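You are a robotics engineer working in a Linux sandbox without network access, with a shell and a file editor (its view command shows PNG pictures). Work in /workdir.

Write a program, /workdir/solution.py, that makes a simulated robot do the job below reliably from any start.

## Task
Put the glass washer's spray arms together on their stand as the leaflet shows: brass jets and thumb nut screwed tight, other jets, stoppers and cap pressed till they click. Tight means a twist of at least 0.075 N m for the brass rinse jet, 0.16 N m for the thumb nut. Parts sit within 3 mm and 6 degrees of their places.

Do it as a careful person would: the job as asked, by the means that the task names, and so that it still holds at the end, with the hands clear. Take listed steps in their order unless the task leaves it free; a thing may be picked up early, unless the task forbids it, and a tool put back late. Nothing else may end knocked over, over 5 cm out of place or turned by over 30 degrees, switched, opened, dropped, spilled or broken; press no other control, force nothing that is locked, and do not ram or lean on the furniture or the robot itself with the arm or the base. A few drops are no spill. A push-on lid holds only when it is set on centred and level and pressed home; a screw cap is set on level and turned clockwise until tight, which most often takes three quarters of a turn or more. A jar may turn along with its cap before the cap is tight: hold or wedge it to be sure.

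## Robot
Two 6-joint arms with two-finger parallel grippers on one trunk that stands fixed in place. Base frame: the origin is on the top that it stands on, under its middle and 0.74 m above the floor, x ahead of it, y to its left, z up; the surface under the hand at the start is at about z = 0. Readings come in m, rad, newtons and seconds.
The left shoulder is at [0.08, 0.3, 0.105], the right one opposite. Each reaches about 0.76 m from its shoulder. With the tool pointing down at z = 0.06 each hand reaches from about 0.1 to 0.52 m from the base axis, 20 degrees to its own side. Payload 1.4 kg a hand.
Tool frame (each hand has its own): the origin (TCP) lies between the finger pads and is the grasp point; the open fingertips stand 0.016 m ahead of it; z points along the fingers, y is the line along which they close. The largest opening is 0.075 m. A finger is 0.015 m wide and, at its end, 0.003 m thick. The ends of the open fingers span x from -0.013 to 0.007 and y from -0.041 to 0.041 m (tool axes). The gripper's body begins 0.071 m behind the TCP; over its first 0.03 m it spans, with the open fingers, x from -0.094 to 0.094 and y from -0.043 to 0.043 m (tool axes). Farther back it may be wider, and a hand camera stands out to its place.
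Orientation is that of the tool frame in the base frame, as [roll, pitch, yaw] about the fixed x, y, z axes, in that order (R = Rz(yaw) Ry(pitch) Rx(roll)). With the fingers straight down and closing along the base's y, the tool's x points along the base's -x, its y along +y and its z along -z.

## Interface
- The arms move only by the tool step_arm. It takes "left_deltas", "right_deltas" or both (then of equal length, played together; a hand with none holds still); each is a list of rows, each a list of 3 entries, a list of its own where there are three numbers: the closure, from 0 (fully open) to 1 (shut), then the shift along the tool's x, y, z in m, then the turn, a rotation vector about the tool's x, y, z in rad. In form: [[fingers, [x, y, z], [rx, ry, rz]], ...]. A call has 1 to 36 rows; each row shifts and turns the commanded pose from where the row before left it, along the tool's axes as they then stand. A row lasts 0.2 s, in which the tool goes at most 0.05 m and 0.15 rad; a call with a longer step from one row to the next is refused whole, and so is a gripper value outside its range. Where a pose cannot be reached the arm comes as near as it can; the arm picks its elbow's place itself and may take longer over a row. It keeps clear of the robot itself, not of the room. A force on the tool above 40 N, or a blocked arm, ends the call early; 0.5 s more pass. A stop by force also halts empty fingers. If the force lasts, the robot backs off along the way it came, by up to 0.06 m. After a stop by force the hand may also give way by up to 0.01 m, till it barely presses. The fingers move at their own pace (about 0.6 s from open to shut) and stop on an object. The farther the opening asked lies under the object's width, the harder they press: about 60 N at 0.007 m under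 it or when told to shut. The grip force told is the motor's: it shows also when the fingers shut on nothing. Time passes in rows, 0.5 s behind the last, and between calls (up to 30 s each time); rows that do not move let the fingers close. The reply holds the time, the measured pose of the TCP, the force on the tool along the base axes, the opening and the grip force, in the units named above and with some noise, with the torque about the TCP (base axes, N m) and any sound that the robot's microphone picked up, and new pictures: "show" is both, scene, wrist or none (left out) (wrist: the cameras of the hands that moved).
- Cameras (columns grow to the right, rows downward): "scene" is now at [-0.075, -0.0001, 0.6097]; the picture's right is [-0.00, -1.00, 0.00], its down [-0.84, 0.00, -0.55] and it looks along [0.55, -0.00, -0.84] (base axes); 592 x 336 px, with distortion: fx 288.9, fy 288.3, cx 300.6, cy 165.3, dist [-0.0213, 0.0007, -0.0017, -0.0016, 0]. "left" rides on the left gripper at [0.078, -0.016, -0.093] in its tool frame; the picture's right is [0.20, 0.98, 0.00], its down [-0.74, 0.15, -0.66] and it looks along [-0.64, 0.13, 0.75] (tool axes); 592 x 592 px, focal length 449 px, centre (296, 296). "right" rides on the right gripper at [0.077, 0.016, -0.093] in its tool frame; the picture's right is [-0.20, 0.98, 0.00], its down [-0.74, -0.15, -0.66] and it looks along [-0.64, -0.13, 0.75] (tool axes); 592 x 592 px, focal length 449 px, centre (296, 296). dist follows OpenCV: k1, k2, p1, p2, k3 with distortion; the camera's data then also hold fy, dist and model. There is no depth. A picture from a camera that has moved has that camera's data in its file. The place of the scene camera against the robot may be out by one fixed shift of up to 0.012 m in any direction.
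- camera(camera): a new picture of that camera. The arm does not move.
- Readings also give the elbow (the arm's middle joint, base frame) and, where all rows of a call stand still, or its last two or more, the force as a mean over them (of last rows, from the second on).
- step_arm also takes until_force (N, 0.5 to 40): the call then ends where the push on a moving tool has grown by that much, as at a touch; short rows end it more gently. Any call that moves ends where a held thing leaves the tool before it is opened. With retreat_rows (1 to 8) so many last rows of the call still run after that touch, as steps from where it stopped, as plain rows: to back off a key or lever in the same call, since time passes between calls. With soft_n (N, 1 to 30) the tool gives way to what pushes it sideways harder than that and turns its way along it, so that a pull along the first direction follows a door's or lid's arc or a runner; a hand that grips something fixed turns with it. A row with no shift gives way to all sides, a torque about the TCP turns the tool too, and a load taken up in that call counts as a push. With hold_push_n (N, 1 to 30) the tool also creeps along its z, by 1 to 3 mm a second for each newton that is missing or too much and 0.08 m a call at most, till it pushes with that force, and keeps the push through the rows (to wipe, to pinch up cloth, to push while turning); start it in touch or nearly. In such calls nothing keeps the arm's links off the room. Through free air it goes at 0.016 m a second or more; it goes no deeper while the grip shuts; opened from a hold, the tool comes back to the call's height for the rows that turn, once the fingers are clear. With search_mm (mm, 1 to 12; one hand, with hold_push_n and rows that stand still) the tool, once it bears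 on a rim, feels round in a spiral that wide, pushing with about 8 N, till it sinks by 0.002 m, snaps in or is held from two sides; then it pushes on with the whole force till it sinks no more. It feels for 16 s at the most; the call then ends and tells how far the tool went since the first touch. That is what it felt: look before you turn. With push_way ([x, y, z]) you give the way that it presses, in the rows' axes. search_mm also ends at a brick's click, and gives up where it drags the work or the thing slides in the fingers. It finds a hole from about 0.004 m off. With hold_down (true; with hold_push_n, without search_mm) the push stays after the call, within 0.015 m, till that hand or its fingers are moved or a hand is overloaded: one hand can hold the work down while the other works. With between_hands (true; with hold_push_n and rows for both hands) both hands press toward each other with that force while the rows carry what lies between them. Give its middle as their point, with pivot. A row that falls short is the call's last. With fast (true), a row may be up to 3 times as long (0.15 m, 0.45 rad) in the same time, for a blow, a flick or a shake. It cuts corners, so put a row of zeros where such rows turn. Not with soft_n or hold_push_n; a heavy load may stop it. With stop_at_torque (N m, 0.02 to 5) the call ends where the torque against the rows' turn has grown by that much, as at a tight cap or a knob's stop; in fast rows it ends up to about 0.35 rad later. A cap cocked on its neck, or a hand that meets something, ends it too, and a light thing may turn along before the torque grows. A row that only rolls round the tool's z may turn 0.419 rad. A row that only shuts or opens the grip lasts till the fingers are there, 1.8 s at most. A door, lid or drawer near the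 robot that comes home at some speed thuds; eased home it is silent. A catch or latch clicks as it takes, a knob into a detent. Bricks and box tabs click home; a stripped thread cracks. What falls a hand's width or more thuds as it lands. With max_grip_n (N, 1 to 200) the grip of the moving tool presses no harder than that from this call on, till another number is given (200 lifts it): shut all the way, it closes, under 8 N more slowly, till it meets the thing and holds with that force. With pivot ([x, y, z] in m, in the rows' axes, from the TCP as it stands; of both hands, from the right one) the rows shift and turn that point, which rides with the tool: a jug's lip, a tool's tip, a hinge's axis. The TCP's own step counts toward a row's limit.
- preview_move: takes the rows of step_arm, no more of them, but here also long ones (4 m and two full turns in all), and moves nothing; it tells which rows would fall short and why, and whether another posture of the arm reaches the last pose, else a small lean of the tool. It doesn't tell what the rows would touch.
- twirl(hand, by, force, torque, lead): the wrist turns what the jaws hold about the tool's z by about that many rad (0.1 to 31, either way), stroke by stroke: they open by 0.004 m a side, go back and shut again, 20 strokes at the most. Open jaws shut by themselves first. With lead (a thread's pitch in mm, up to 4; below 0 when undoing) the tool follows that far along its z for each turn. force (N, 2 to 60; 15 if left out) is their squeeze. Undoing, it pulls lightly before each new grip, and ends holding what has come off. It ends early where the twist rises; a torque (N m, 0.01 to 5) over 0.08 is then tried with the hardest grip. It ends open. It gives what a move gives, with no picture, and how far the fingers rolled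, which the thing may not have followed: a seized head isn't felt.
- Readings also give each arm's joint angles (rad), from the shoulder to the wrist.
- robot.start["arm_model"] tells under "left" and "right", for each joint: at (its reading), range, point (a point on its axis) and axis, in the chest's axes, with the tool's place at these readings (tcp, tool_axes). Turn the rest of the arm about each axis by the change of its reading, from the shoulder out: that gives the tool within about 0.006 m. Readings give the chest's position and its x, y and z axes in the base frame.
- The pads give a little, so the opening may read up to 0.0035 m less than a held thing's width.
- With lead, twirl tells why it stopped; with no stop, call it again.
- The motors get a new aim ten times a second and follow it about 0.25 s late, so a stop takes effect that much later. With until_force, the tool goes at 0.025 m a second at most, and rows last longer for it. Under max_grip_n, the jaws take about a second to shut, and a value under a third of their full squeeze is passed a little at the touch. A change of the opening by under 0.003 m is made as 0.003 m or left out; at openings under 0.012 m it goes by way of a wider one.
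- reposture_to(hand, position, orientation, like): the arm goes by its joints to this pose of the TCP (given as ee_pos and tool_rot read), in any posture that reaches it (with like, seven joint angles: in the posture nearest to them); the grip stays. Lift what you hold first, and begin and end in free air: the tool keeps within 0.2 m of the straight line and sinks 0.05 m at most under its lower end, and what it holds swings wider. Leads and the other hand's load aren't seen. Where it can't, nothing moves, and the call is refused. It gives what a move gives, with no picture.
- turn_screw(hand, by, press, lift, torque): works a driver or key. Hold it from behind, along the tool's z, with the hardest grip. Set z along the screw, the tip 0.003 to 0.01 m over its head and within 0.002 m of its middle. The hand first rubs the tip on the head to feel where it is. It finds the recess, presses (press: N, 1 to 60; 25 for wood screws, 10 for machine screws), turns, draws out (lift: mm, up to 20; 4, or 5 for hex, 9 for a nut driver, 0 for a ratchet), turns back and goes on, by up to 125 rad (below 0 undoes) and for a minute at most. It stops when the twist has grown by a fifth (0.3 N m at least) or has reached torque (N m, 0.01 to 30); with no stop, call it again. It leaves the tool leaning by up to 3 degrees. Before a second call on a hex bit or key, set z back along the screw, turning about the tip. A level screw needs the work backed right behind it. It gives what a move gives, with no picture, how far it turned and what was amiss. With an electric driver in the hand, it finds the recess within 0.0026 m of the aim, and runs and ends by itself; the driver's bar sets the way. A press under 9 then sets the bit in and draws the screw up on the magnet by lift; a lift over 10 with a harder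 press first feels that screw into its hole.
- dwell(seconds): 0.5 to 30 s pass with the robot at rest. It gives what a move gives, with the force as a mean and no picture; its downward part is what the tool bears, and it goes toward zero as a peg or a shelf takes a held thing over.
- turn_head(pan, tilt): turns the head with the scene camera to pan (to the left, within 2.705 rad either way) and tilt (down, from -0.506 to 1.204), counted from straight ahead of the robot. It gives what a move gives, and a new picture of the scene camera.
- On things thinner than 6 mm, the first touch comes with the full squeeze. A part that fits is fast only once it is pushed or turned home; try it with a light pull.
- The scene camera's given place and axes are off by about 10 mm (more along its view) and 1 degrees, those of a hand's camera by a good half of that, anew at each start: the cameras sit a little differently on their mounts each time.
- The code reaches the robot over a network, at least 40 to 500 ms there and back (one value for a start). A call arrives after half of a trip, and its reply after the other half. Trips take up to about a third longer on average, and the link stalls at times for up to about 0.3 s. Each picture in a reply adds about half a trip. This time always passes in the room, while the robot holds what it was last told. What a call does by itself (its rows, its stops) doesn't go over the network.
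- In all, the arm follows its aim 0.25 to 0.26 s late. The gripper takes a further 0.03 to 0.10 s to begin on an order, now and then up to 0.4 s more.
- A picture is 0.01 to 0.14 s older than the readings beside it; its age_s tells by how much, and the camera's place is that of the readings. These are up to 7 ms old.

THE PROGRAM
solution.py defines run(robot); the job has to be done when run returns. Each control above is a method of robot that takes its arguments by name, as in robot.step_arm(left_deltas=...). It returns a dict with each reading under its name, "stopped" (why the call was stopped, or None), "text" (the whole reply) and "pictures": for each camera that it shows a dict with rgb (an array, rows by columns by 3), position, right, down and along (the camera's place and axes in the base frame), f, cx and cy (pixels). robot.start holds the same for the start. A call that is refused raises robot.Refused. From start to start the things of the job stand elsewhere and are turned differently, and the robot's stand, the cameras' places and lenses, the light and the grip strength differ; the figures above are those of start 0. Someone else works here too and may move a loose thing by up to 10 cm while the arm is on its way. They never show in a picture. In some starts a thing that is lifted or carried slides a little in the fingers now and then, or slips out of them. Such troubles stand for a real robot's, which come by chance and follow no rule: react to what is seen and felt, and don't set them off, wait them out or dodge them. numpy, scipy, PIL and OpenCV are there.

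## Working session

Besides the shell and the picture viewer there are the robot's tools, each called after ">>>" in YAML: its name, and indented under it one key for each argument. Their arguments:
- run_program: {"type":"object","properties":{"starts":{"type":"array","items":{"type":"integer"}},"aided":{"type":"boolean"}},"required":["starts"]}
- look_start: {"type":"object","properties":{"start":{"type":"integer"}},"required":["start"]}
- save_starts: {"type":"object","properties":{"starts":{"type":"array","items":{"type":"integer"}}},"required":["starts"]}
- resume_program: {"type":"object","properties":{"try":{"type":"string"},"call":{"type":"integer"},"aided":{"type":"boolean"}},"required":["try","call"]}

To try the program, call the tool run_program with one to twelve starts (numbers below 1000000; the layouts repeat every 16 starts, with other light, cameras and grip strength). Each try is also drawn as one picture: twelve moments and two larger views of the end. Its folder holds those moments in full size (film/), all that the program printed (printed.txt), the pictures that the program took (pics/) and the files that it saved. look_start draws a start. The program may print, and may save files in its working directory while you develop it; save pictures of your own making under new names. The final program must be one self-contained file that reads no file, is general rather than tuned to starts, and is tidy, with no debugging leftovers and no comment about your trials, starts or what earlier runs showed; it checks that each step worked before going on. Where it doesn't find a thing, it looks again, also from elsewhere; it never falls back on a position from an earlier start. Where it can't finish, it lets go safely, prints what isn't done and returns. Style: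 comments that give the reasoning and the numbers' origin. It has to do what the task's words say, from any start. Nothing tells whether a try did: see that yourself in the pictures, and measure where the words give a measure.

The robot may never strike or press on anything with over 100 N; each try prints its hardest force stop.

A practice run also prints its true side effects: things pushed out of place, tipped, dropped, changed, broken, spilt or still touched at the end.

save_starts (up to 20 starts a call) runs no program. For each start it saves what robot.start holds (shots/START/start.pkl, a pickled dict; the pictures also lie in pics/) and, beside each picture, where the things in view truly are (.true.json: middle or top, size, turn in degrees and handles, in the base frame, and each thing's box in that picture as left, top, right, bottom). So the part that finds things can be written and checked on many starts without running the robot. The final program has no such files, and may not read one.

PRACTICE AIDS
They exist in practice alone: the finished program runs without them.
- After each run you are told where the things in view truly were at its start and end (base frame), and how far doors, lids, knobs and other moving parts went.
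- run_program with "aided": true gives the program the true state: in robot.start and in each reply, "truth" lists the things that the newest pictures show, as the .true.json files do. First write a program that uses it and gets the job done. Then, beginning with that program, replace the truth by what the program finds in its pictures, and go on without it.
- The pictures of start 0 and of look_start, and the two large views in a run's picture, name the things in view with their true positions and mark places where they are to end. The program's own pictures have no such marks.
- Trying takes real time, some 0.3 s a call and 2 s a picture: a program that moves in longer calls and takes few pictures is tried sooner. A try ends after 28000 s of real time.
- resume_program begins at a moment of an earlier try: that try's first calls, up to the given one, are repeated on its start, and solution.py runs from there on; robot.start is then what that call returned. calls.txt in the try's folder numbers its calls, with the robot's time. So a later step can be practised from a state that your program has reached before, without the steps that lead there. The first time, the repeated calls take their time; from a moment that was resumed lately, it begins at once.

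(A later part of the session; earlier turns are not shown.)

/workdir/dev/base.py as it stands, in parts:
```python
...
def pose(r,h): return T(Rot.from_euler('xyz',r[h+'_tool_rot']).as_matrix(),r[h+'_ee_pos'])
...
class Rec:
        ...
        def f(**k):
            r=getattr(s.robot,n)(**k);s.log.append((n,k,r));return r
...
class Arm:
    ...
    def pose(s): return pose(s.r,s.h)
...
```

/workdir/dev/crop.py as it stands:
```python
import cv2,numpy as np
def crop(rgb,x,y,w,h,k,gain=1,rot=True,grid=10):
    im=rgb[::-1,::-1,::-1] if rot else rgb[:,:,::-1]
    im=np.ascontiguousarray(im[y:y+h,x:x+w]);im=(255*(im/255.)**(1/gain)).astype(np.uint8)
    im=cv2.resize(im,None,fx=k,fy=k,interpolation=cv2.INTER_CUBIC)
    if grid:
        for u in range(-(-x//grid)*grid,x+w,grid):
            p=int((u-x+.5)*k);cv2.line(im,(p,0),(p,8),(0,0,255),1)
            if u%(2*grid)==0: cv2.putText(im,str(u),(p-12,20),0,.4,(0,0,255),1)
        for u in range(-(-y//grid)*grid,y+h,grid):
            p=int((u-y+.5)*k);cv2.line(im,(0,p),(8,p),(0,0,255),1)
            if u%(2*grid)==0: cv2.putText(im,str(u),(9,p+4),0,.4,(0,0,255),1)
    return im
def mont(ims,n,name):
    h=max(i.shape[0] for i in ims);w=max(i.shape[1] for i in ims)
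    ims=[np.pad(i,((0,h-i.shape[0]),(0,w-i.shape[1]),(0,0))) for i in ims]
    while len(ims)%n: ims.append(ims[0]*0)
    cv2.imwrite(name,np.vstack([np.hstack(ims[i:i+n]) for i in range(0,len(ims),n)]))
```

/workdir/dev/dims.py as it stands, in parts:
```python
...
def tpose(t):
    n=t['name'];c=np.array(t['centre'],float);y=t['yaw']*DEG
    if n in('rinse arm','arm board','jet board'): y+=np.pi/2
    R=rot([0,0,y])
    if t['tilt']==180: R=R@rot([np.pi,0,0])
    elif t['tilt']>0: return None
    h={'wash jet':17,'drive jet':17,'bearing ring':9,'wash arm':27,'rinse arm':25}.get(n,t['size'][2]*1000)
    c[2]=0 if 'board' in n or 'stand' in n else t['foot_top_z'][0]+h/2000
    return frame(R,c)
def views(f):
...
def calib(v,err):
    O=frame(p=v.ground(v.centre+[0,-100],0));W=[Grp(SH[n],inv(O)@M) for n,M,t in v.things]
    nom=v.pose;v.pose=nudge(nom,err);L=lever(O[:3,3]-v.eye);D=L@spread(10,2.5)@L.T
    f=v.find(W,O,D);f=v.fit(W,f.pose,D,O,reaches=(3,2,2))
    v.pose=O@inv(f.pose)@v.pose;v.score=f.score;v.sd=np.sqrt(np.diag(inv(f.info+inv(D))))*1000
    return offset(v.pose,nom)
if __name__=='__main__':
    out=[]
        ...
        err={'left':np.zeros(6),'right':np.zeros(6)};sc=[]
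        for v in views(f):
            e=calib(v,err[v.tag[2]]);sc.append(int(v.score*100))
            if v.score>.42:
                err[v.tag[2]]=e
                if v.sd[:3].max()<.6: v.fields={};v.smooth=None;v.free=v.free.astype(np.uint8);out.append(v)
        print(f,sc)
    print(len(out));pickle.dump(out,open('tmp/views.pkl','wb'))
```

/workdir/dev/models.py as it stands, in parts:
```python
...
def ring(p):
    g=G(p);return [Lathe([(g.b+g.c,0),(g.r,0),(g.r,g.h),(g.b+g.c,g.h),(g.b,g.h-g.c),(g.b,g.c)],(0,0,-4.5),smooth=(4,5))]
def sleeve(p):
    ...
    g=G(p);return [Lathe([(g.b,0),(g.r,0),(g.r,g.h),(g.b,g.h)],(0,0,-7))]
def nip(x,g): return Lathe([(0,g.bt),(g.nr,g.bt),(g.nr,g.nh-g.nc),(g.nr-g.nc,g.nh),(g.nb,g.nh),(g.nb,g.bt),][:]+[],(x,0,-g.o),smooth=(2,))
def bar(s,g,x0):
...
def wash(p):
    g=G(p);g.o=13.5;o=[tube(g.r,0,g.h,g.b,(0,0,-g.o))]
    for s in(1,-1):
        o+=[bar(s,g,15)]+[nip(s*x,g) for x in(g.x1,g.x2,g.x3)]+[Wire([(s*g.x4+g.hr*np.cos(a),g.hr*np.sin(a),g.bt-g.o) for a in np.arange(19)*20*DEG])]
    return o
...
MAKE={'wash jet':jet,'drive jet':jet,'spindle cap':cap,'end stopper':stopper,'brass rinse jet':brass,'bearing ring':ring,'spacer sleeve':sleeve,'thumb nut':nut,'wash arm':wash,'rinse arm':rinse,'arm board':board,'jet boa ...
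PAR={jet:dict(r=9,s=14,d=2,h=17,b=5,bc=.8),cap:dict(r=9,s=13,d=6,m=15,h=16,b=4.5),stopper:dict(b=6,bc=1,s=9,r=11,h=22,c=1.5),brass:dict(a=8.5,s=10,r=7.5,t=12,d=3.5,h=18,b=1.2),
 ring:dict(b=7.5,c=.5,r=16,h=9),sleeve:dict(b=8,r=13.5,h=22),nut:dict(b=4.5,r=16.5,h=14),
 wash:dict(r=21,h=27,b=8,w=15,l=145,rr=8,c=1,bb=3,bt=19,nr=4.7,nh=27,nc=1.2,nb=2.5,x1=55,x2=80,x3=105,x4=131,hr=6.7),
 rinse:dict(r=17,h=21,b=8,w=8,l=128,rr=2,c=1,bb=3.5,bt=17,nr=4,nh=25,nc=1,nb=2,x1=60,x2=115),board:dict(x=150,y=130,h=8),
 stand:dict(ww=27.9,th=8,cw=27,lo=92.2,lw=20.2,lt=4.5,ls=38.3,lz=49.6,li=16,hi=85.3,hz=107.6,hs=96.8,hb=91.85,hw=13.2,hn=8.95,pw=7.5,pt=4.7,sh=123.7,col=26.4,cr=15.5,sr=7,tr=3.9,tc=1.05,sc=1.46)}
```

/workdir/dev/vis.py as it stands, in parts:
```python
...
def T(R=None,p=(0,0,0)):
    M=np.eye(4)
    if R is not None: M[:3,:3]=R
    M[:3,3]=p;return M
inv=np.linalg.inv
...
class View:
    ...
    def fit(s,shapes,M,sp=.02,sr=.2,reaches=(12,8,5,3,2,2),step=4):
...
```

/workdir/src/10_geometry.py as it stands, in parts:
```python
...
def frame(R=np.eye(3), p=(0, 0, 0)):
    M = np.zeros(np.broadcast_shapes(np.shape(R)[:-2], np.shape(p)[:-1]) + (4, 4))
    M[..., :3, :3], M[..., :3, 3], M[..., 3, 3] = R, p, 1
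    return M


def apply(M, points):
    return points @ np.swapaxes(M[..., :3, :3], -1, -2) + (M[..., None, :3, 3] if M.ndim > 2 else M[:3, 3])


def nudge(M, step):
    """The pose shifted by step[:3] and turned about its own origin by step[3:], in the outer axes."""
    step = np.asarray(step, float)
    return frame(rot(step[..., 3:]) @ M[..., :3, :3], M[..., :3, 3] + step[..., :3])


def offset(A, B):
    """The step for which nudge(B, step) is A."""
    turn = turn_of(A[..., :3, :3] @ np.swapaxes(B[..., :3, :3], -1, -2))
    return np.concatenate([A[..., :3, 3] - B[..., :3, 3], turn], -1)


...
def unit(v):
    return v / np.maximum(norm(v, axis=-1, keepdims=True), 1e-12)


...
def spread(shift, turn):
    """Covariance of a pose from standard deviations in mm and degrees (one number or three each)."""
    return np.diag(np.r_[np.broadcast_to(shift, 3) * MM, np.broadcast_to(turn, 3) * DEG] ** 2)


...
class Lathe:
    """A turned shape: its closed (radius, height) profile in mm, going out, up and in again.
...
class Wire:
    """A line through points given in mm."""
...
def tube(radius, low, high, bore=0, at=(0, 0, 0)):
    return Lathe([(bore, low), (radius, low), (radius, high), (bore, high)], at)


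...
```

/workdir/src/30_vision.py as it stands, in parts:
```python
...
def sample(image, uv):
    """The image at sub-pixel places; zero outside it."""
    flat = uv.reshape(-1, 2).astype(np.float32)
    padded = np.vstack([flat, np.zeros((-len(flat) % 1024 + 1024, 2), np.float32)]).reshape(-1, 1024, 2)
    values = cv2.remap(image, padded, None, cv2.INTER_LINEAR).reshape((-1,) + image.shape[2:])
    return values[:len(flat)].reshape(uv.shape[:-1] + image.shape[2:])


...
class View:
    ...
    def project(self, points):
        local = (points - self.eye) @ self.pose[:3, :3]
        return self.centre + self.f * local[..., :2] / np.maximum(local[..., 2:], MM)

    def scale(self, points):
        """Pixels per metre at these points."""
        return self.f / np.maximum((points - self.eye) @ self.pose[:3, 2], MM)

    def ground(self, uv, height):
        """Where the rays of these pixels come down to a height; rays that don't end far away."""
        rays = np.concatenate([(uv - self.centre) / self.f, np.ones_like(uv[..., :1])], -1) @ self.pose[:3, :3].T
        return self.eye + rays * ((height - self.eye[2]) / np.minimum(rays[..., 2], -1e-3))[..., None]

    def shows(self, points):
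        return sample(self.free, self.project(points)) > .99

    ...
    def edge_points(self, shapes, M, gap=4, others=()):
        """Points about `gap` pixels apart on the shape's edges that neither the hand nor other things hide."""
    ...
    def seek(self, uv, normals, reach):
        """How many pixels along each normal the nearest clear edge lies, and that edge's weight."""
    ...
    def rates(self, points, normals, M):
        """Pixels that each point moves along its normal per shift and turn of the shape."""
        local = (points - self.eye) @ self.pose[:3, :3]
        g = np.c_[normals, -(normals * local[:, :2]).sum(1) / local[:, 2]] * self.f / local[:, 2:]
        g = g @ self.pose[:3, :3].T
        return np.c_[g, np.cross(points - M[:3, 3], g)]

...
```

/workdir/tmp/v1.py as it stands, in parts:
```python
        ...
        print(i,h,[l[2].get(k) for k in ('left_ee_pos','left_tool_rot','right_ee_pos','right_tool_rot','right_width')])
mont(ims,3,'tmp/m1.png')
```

```bash
cd /workdir; cat > dev/dims2.py <<'E'
from dims import *
from scipy.spatial import cKDTree
from crop import mont
V=pickle.load(open('tmp/views.pkl','rb'))
def prep(v):
    if v.smooth is None: v.smooth=cv2.GaussianBlur(v.rgb.astype(np.float32),(0,0),.8);v.free=v.free.astype(np.float32)
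def parfit(make,par,obs,reach,D,prior=1.,fixed=()):
    names=[k for k in par if k not in fixed];Hs=np.eye(len(names))/prior**2;bs=np.zeros(len(names));sc=[]
    sh=make(par);alt={k:make({**par,k:par[k]+.05}) for k in names}
    for o in obs:
        v,M0,M=o;prep(v);f=v.fit(sh,M,D,M0,reaches=(reach+1,reach));o[2]=M=f.pose;sc.append(f.score)
        P,uv,n=v.edge_points(sh,M,3)
        if len(P)<10: continue
        d,w=v.seek(uv,n,reach);w=w/(1+(d/(reach/2))**2)**2;J=v.rates(P,n,M);K=[]
        ft=lambda P,uv,n:np.c_[uv,5*(n[:,0]**2-n[:,1]**2),10*n[:,0]*n[:,1],P*500]
        for k in names:
            P2,u2,n2=v.edge_points(alt[k],M,1.5);dd,j=cKDTree(ft(P2,u2,n2)).query(ft(P,uv,n))
            nn=unit(n2[j]*np.sign((n2[j]*n).sum(1))[:,None]+n);g=((u2[j]-uv)*nn).sum(1)/.05;w=w*((dd<3)&(np.abs(g)<2.5*v.scale(P)/1000));K.append(g)
        K=np.array(K).T;Wj=J*w[:,None];A=Wj.T@K;Hi=inv(J.T@Wj+inv(D))
        Hs+=K.T@(K*w[:,None])-A.T@Hi@A;bs+=K.T@(w*d)-A.T@Hi@(Wj.T@d-inv(D)@offset(M,M0))
    x=np.linalg.solve(Hs,bs);return {**par,**{k:par[k]+dx for k,dx in zip(names,x)}},np.mean(sc),np.abs(x).max()
def draw(v,sh,M,half,k,col=(0,0,255)):
    c=v.project(M[:3,3]).astype(int);im=np.pad(v.rgb[:,:,::-1],((300,300),(300,300),(0,0)));c=np.clip(c,0,591)
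    im=im[c[1]+300-half:c[1]+300+half,c[0]+300-half:c[0]+300+half];im=(255*(im/255.)**.7).astype(np.uint8);im=cv2.resize(im,None,fx=k,fy=k,interpolation=cv2.INTER_CUBIC)
    for p in v.edge_points(sh,M,5)[1]: cv2.circle(im,tuple((((p-c+half+.5)*k-.5)*8).astype(int)),8,col,-1,cv2.LINE_AA,3)
    return im[::-1,::-1]
if __name__=='__main__':
    ims=[]
    for make in [globals()[a] for a in sys.argv[1:]]:
        big=make in(wash,rinse,board)
        obs=[[v,M,M] for v in V for n,M,t in v.things if MAKE[n] is make and (big or v.scale(M[:3,3])>2200)]
        if big:
            for o in obs: prep(o[0])
            sh=make(PAR[make]);obs.sort(key=lambda o:-len(o[0].edge_points(sh,o[1],6)[0])*o[0].scale(o[1][:3,3])**.5);obs=obs[:12]
        else: obs.sort(key=lambda o:-o[0].scale(o[1][:3,3]));obs=obs[:24]
        par=PAR[make];D=spread((.7,.7,.4),(.3,.3,.5 if big else 1))
        for reach in (4,3,3,2,2): par,sc,st=parfit(make,par,obs,reach,D)
        print(make.__name__,len(obs),round(sc,2),round(st,2),'dict('+','.join(f'{k}={v:.2f}' for k,v in par.items())+')')
        if big: ims+=[draw(v,make(par),M,225,2) for v,_,M in obs[:2]]
        else: ims+=[draw(v,make(par),M,64 if make not in(ring,nut,sleeve) else 80,300/128 if make not in(ring,nut,sleeve) else 300/160,(0,255,0)) for v,_,M in obs[:12:2]]
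    mont(ims,2 if big else 6,'tmp/m1.png')
E
time python3 dev/dims2.py jet cap stopper brass ring sleeve nut
```

```text
jet 24 0.86 0.03 dict(r=8.98,s=13.54,d=1.89,h=16.73,b=5.19,bc=0.07)
cap 16 0.85 0.03 dict(r=8.97,s=12.46,d=6.25,m=14.76,h=16.04,b=4.54)
stopper 12 0.81 0.02 dict(b=5.88,bc=1.44,s=8.95,r=10.96,h=21.48,c=1.47)
brass 24 0.75 0.02 dict(a=8.51,s=10.88,r=7.67,t=14.06,d=4.03,h=18.01,b=1.02)
ring 10 0.67 0.35 dict(b=7.44,c=-0.09,r=16.03,h=7.95)
sleeve 4 0.63 0.0 dict(b=7.90,r=13.57,h=21.52)
nut 5 0.54 0.13 dict(b=5.19,r=16.39,h=14.58)
real	0m12.513s
user	0m10.297s
sys	0m2.319s
```

View /workdir/tmp/m1.png

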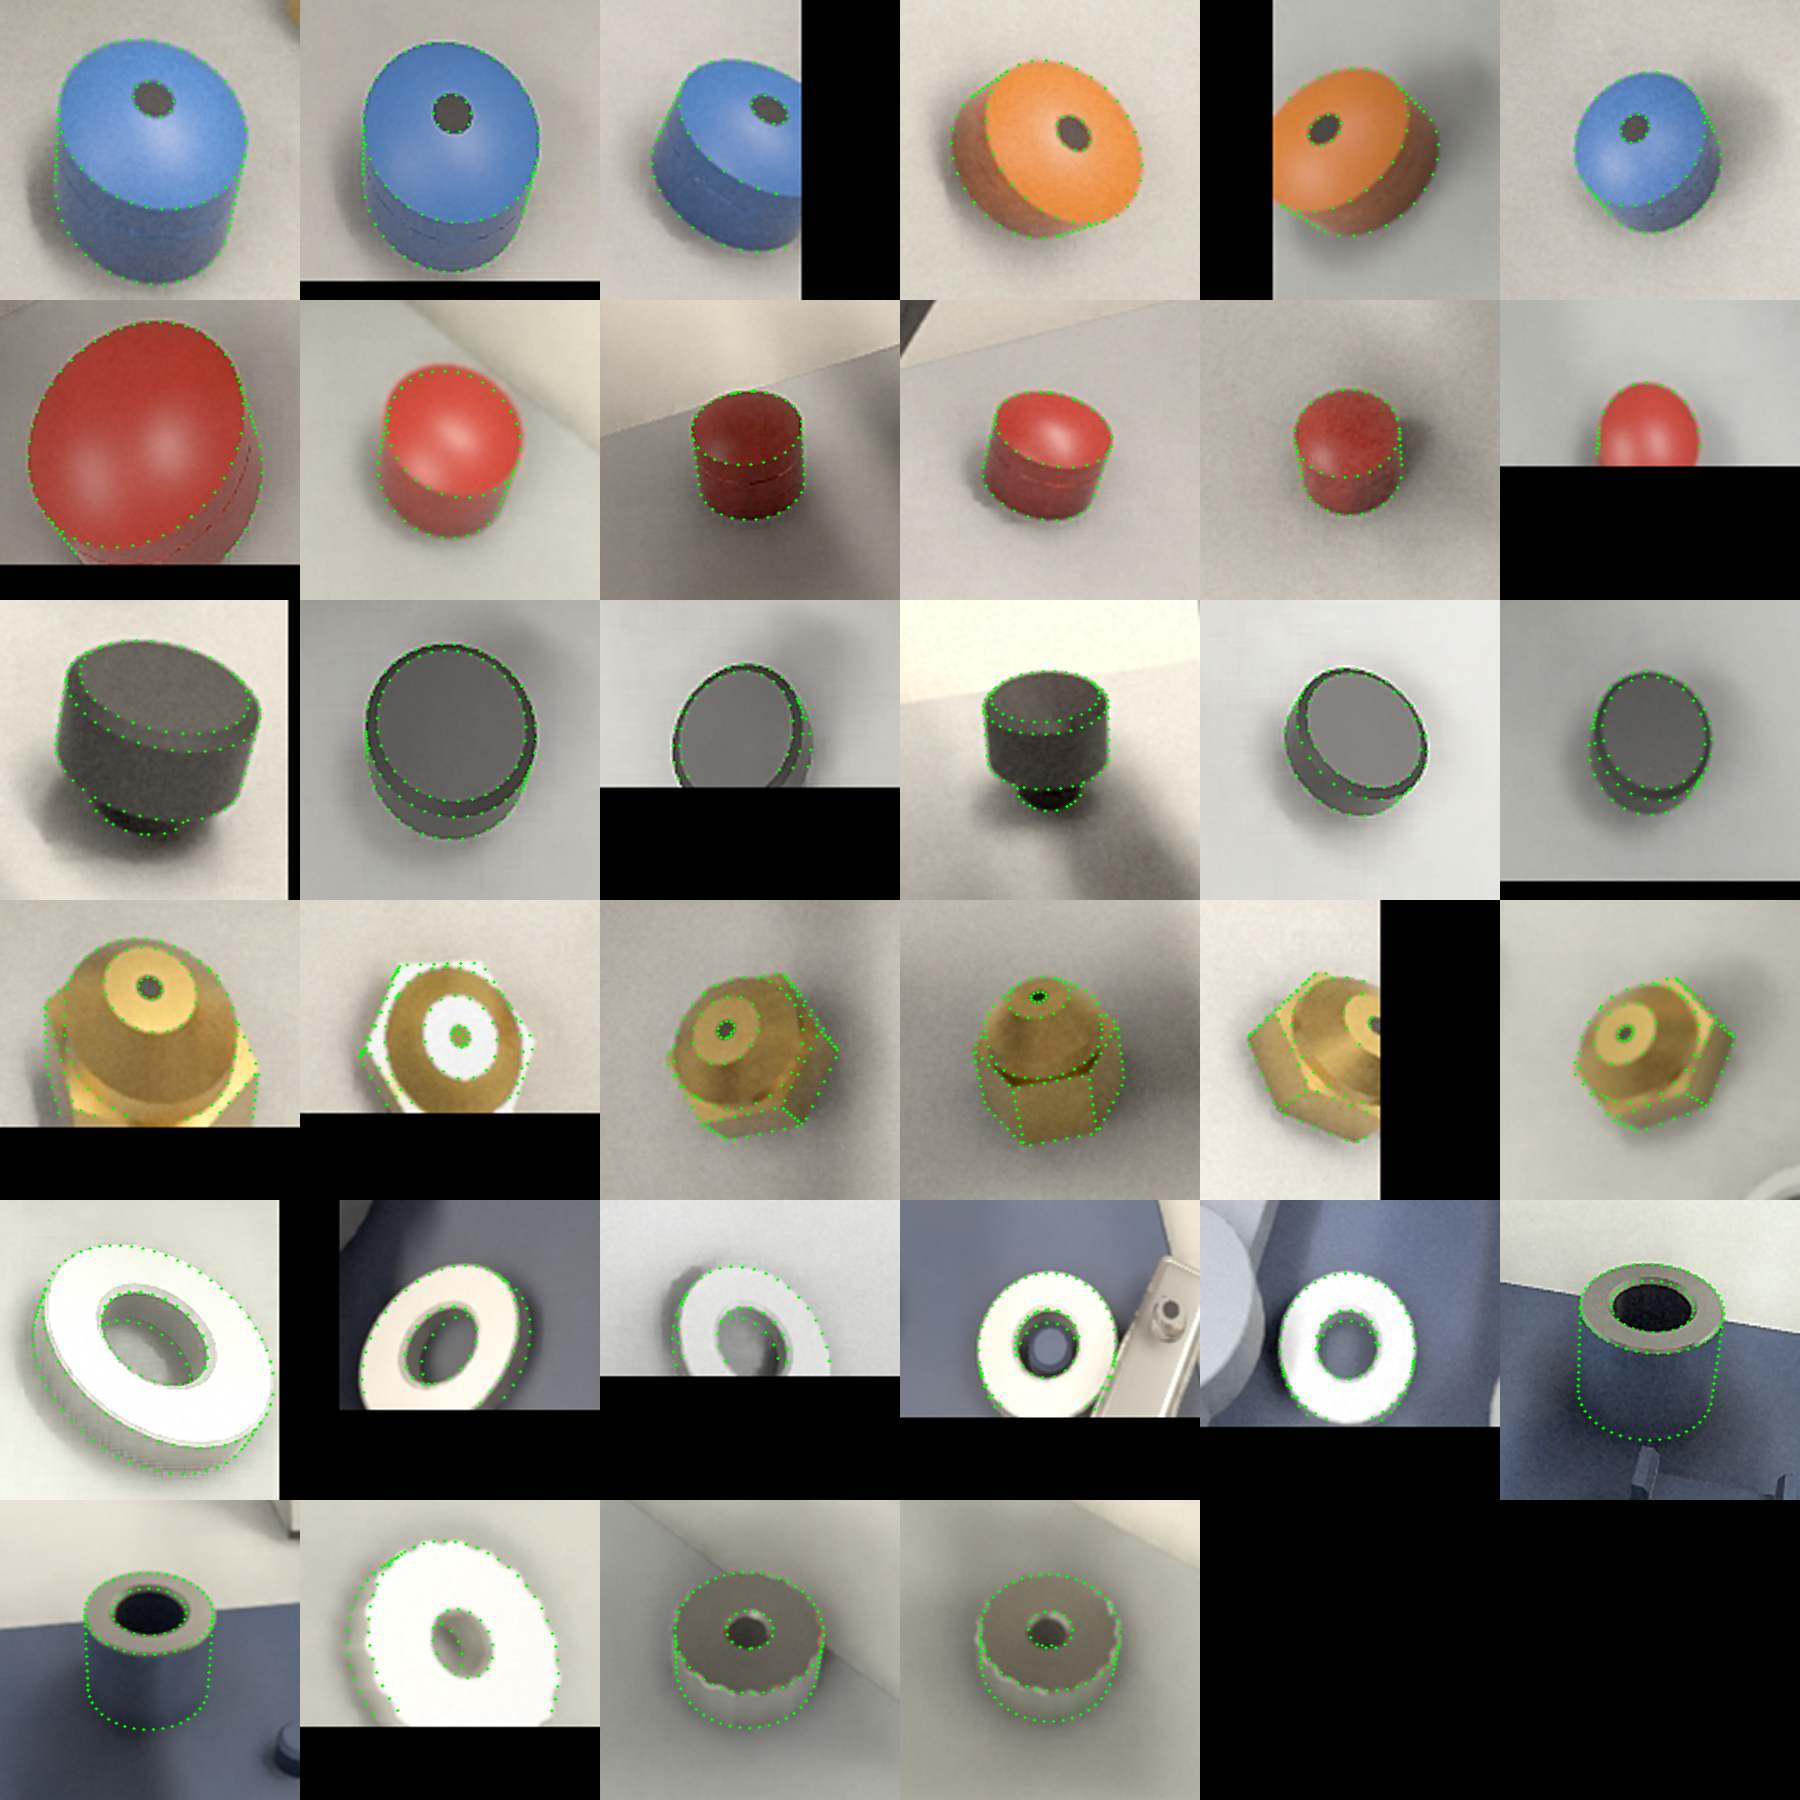

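```bash
cd /workdir; python3 - <<'E'
s=open('dev/models.py').read()
s=s.replace("jet:dict(r=9,s=14,d=2,h=17,b=5,bc=.8),cap:dict(r=9,s=13,d=6,m=15,h=16,b=4.5),stopper:dict(b=6,bc=1,s=9,r=11,h=22,c=1.5),brass:dict(a=8.5,s=10,r=7.5,t=12,d=3.5,h=18,b=1.2)","jet:dict(r=9,s=13.6,d=1.9,h=16.8,b=5.2,bc=.1),cap:dict(r=9,s=12.5,d=6.25,m=14.8,h=16,b=4.5),stopper:dict(b=5.9,bc=1.4,s=9,r=11,h=21.5,c=1.5),brass:dict(a=8.5,s=10.9,r=7.7,t=14,d=4,h=18,b=1)")
s=s.replace("(0,0,-4.5),smooth=(4,5))","(0,0,-4.5),smooth=(0,3))").replace("ring:dict(b=7.5,c=.5,r=16,h=9)","ring:dict(b=7.45,c=1,r=16,h=8.7)")
open('dev/models.py','w').write(s)
E
python3 dev/dims2.py ring;python3 dev/dims2.py board;  time python3 dev/dims2.py wash rinse
```

```text
ring 10 0.77 0.01 dict(b=7.40,c=0.72,r=16.01,h=8.18)
board 12 0.62 0.01 dict(x=149.88,y=129.64,h=7.76)
wash 12 0.75 0.96 dict(r=21.11,h=25.53,b=7.58,w=15.14,l=146.37,rr=13.21,c=0.00,bb=2.43,bt=17.22,nr=4.64,nh=26.57,nc=1.45,nb=2.97,x1=54.17,x2=79.27,x3=105.51,x4=131.72,hr=6.67)
rinse 12 0.67 0.18 dict(r=16.90,h=18.74,b=8.02,w=7.54,l=128.55,rr=3.02,c=1.93,bb=2.39,bt=16.89,nr=3.94,nh=24.70,nc=1.12,nb=1.89,x1=59.18,x2=114.25)
real	0m46.744s
user	0m46.151s
sys	0m0.764s
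```

View /workdir/tmp/m1.png

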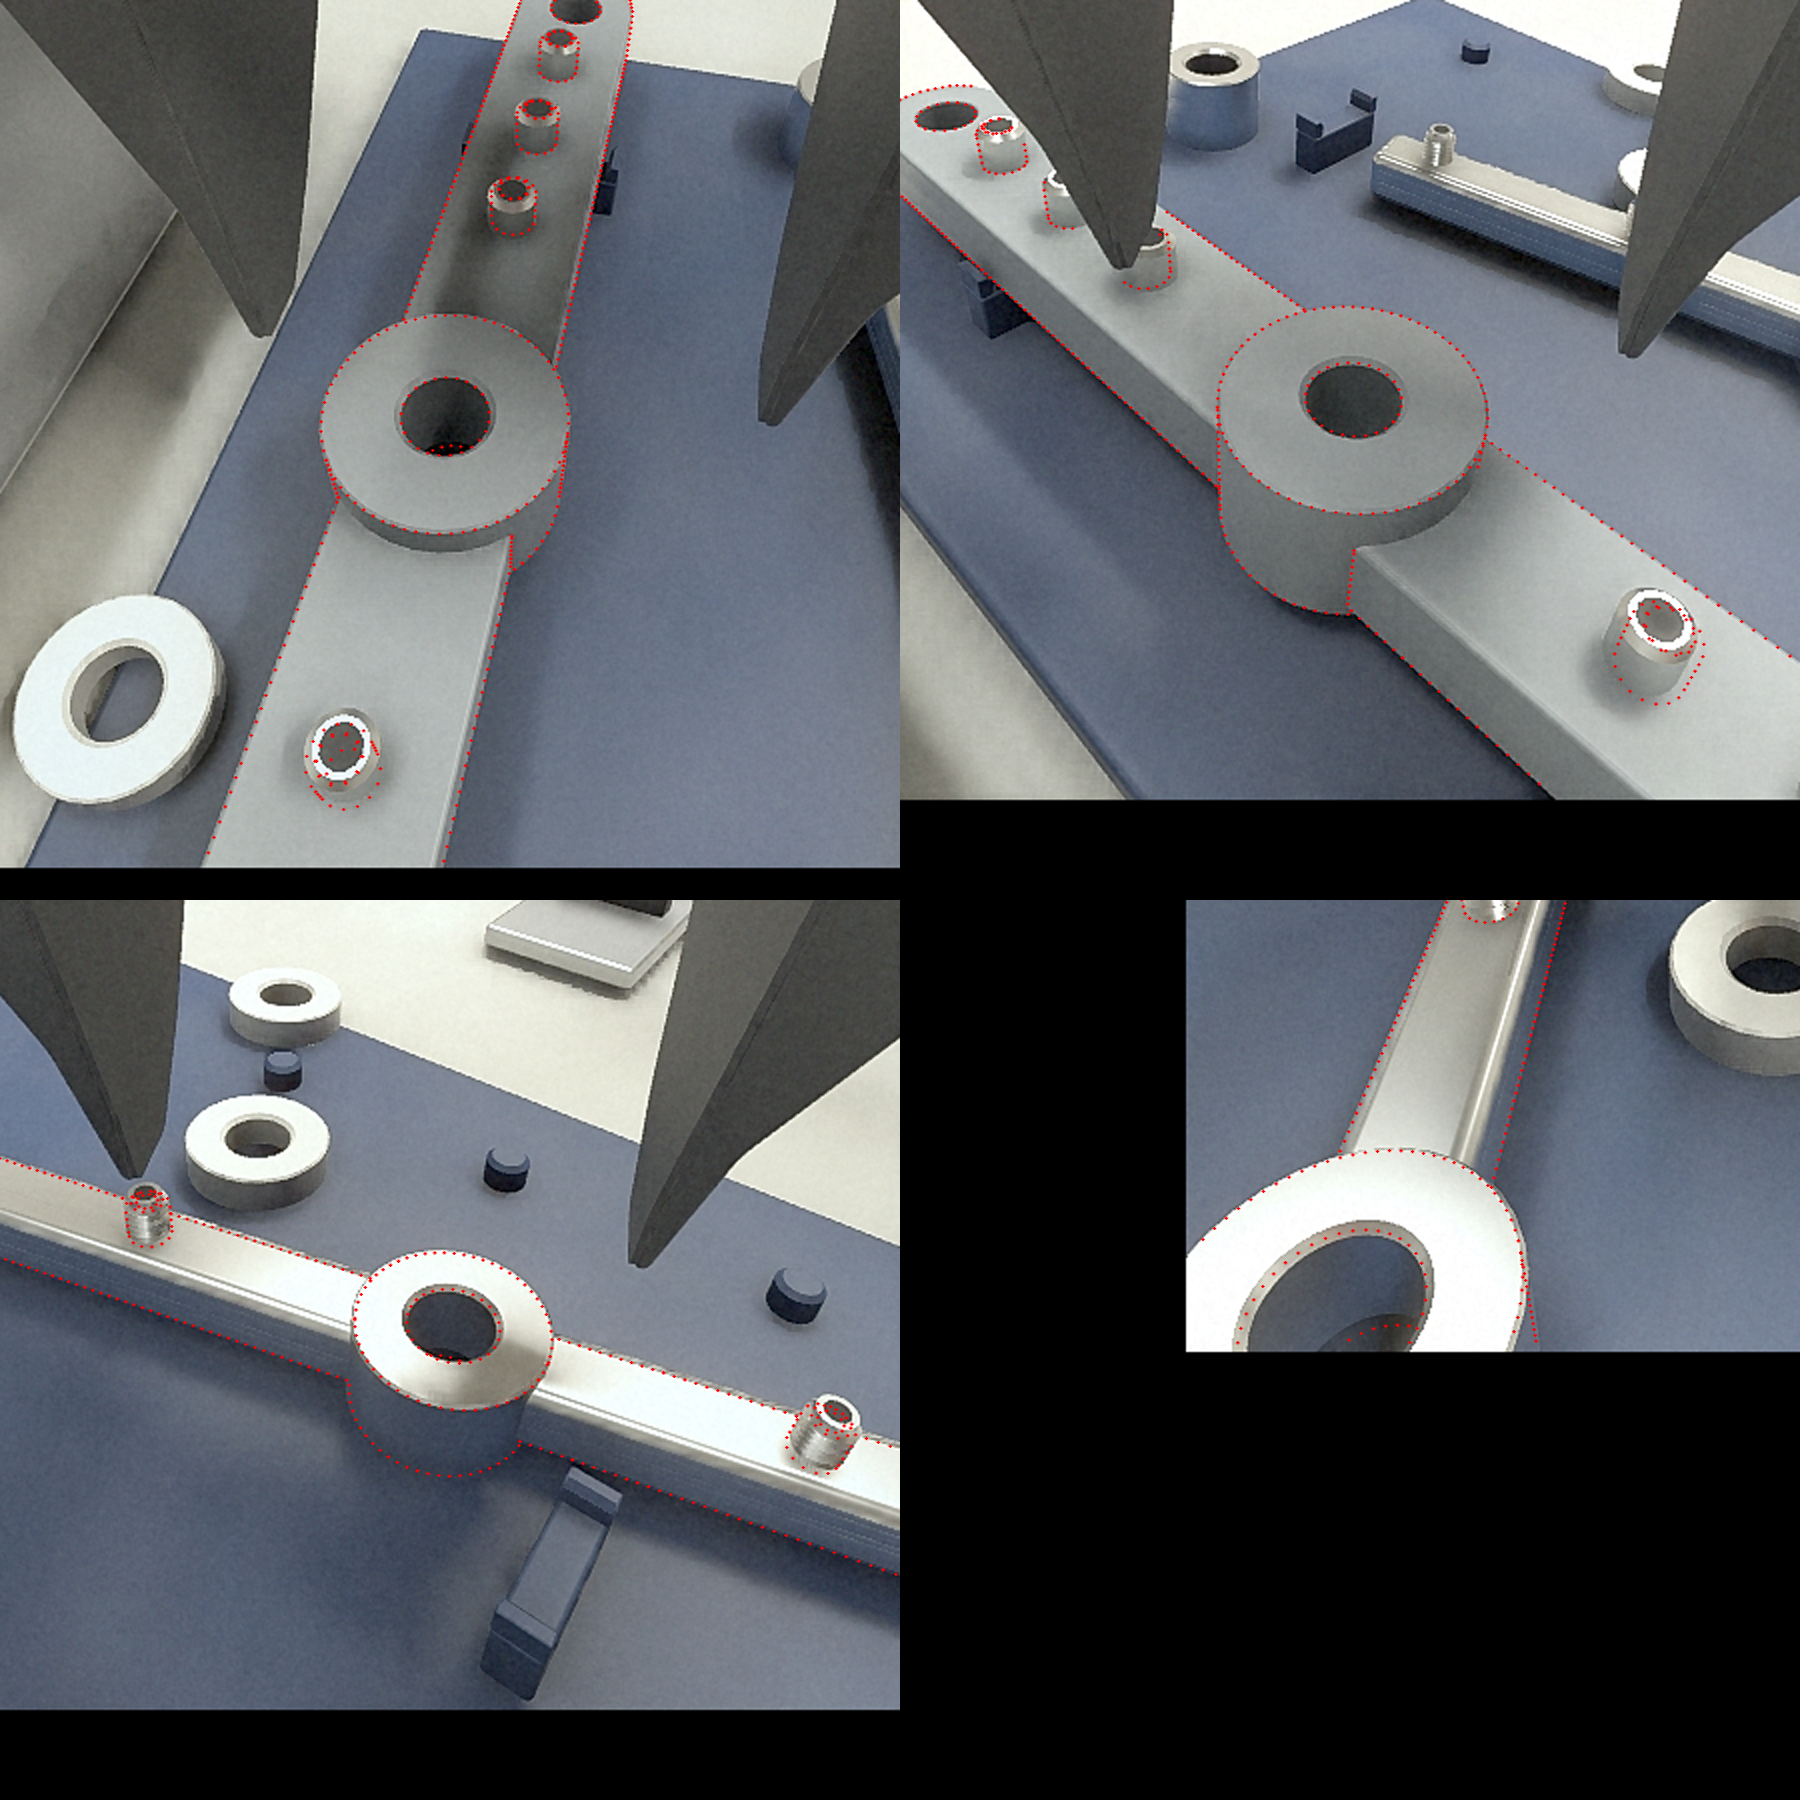

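```bash
cd /workdir; cat > dev/dims3.py <<'E'
from dims2 import *
def circ(r): return Wire([(r*np.cos(a),r*np.sin(a),0) for a in np.arange(25)*15*DEG])
for name,xs,z,sh in (('wash arm',(53,79,105),13.5,[circ(2.4)]),('wash arm',(131,),4,[circ(6.6)]),('rinse arm',(59,114),12.3,[circ(1.9)])):
  for x in xs:
    for sg in (1,-1):
        A=[];b=[]
        for v in V:
            for n,M,t in v.things:
                if n!=name or t['yaw'] not in(0,-90,103): continue
                P=M@frame(p=(sg*x*MM,0,z*MM))
                if not v.shows(P[None,:3,3])[0] or v.scale(P[:3,3])<1800: continue
                prep(v);best=None
                for dx in np.arange(-3,3.1,1):
                    for dy in (-1,0,1):
                        f=v.fit(sh,nudge(P,[dx*MM,dy*MM,0,0,0,0]),spread((1,1,.01),.01),reaches=(2,2),gap=2)
                        uv=v.project(f.pose[:3,3]);f.k=f.score-sample(v.smooth,uv[None]).mean()/200
                        if best is None or f.k>best.k: best=f
                if best.score<.6: continue
                e=apply(inv(M),v.eye);d=unit(apply(inv(M),best.pose[:3,3])-e);Q=np.eye(3)-np.outer(d,d);A.append(Q);b.append(Q@e)
        A=np.array(A);b=np.array(b);w=np.ones(len(A))
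        for _ in range(6):
            p=np.linalg.lstsq((A*w[:,None,None]).reshape(-1,3),(b*w[:,None]).ravel(),rcond=None)[0];r=norm(A@p-b,axis=1);w=1/(1+(r/.0006)**2)
        print(name,len(A),p*1000,np.median(r)*1000)
E
time python3 dev/dims3.py
```

```text
wash arm 5 [52.6  -0.25 14.57] 0.17423378425053915
wash arm 1 [-47.55   4.51  -9.13] 5.155515286109906e-14
wash arm 6 [78.31  0.33 14.91] 0.4325493032692726Traceback (most recent call last):
  File "/workdir/dev/dims3.py", line 22, in <module>
    p=np.linalg.lstsq((A*w[:,None,None]).reshape(-1,3),(b*w[:,None]).ravel(),rcond=None)[0];r=norm(A@p-b,axis=1);w=1/(1+(r/.0006)**2)
                                                                                                   ~^~
ValueError: matmul: Input operand 1 has a mismatch in its core dimension 0, with gufunc signature (n?,k),(k,m?)->(n?,m?) (size 3 is different from 0)

real	0m6.464s
user	0m4.164s
sys	0m2.491s
```

```bash
cd /workdir; python3 - <<'E'
s=open('dev/models.py').read()
import re
s=s.replace("(g.nb,g.nh),(g.nb,g.bt),][:]+[],(x,0,-g.o),smooth=(2,))","(g.nb,g.nh),(0,g.nh)],(x,0,-g.o),smooth=(1,2))")
s=s.replace("o=[tube(g.r,0,g.h,g.b,(0,0,-g.o))]\n    for s in(1,-1):\n","o=[Lathe([(g.b,0),(g.r,0),(g.r,g.h),(g.b+1,g.h),(g.b,g.h-1)],(0,0,-g.o),smooth=(3,))]\n    for s in(1,-1):\n")
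s=s.replace("o=[tube(g.r,0,g.h,g.b,(0,0,-g.o))]\n    for s in(1,-1): o","o=[Lathe([(g.b,0),(g.r,0),(g.r,g.h),(g.b+1,g.h),(g.b,g.h-1)],(0,0,-g.o),smooth=(3,))]\n    for s in(1,-1): o")
s=re.sub(r" wash:dict\(.*\),\n"," wash:dict(r=21,h=25,b=7.45,w=15,l=145,rr=11,c=1,bb=3,bt=19,nr=4.7,nh=27.3,nc=1.3,nb=2.5,x1=52.3,x2=78.3,x3=104.3,x4=131,hr=6.6),\n",s)
s=re.sub(r" rinse:dict\(.*?\),"," rinse:dict(r=17,h=20,b=7.45,w=8,l=128,rr=2.5,c=2,bb=3,bt=17,nr=4,nh=25.3,nc=1.1,nb=1.9,x1=58.5,x2=114.5),",s)
s=s.replace("ring:dict(b=7.45,c=1,r=16,h=8.7)","ring:dict(b=7.4,c=.8,r=16,h=8.6)")
open('dev/models.py','w').write(s)
s=open('dev/dims.py').read()
s=s.replace("c[2]=0 if","c[2]=0 if").replace("+h/2000\n","+h/2000+(.0003 if n=='wash arm' else 0)\n").replace("O=frame(p=v.ground(v.centre+[0,-100],0))","O=frame(p=v.ground(v.centre+[0,-60],0))").replace("if v.sd[:3].max()<.6","if v.sd[:3].max()<.9 and v.tag[2]=='left'").replace("tmp/views.pkl","tmp/viewsL.pkl").replace("        for v in views(f):\n","        for v in views(f):\n            if v.tag[2]!='left': continue\n")
open('dev/dims.py','w').write(s)
s=open('dev/dims2.py').read()
s=s.replace("'tmp/views.pkl'","'tmp/viewsL.pkl'").replace("obs=obs[:12]","obs=obs[:16]").replace("for reach in (4,3,3,2,2)","for reach in (3,3,2,2)").replace("ims+=[draw(v,make(par),M,225,2) for v,_,M in obs[:2]]","ims+=[draw(v,make(par),M,225,2) for v,_,M in obs[1:3]]")
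open('dev/dims2.py','w').write(s)
E
python3 dev/dims.py | tail -1; python3 dev/dims2.py wash rinse
```

```text
74
wash 16 0.83 0.1 dict(r=21.05,h=25.37,b=7.55,w=15.04,l=145.80,rr=13.67,c=0.55,bb=1.70,bt=17.62,nr=4.94,nh=26.88,nc=1.99,nb=2.90,x1=52.35,x2=78.52,x3=104.71,x4=130.57,hr=6.67)
rinse 16 0.72 0.21 dict(r=16.89,h=18.17,b=7.61,w=7.63,l=128.40,rr=2.52,c=2.41,bb=1.66,bt=16.79,nr=3.94,nh=24.81,nc=1.31,nb=1.91,x1=58.46,x2=114.09)
```

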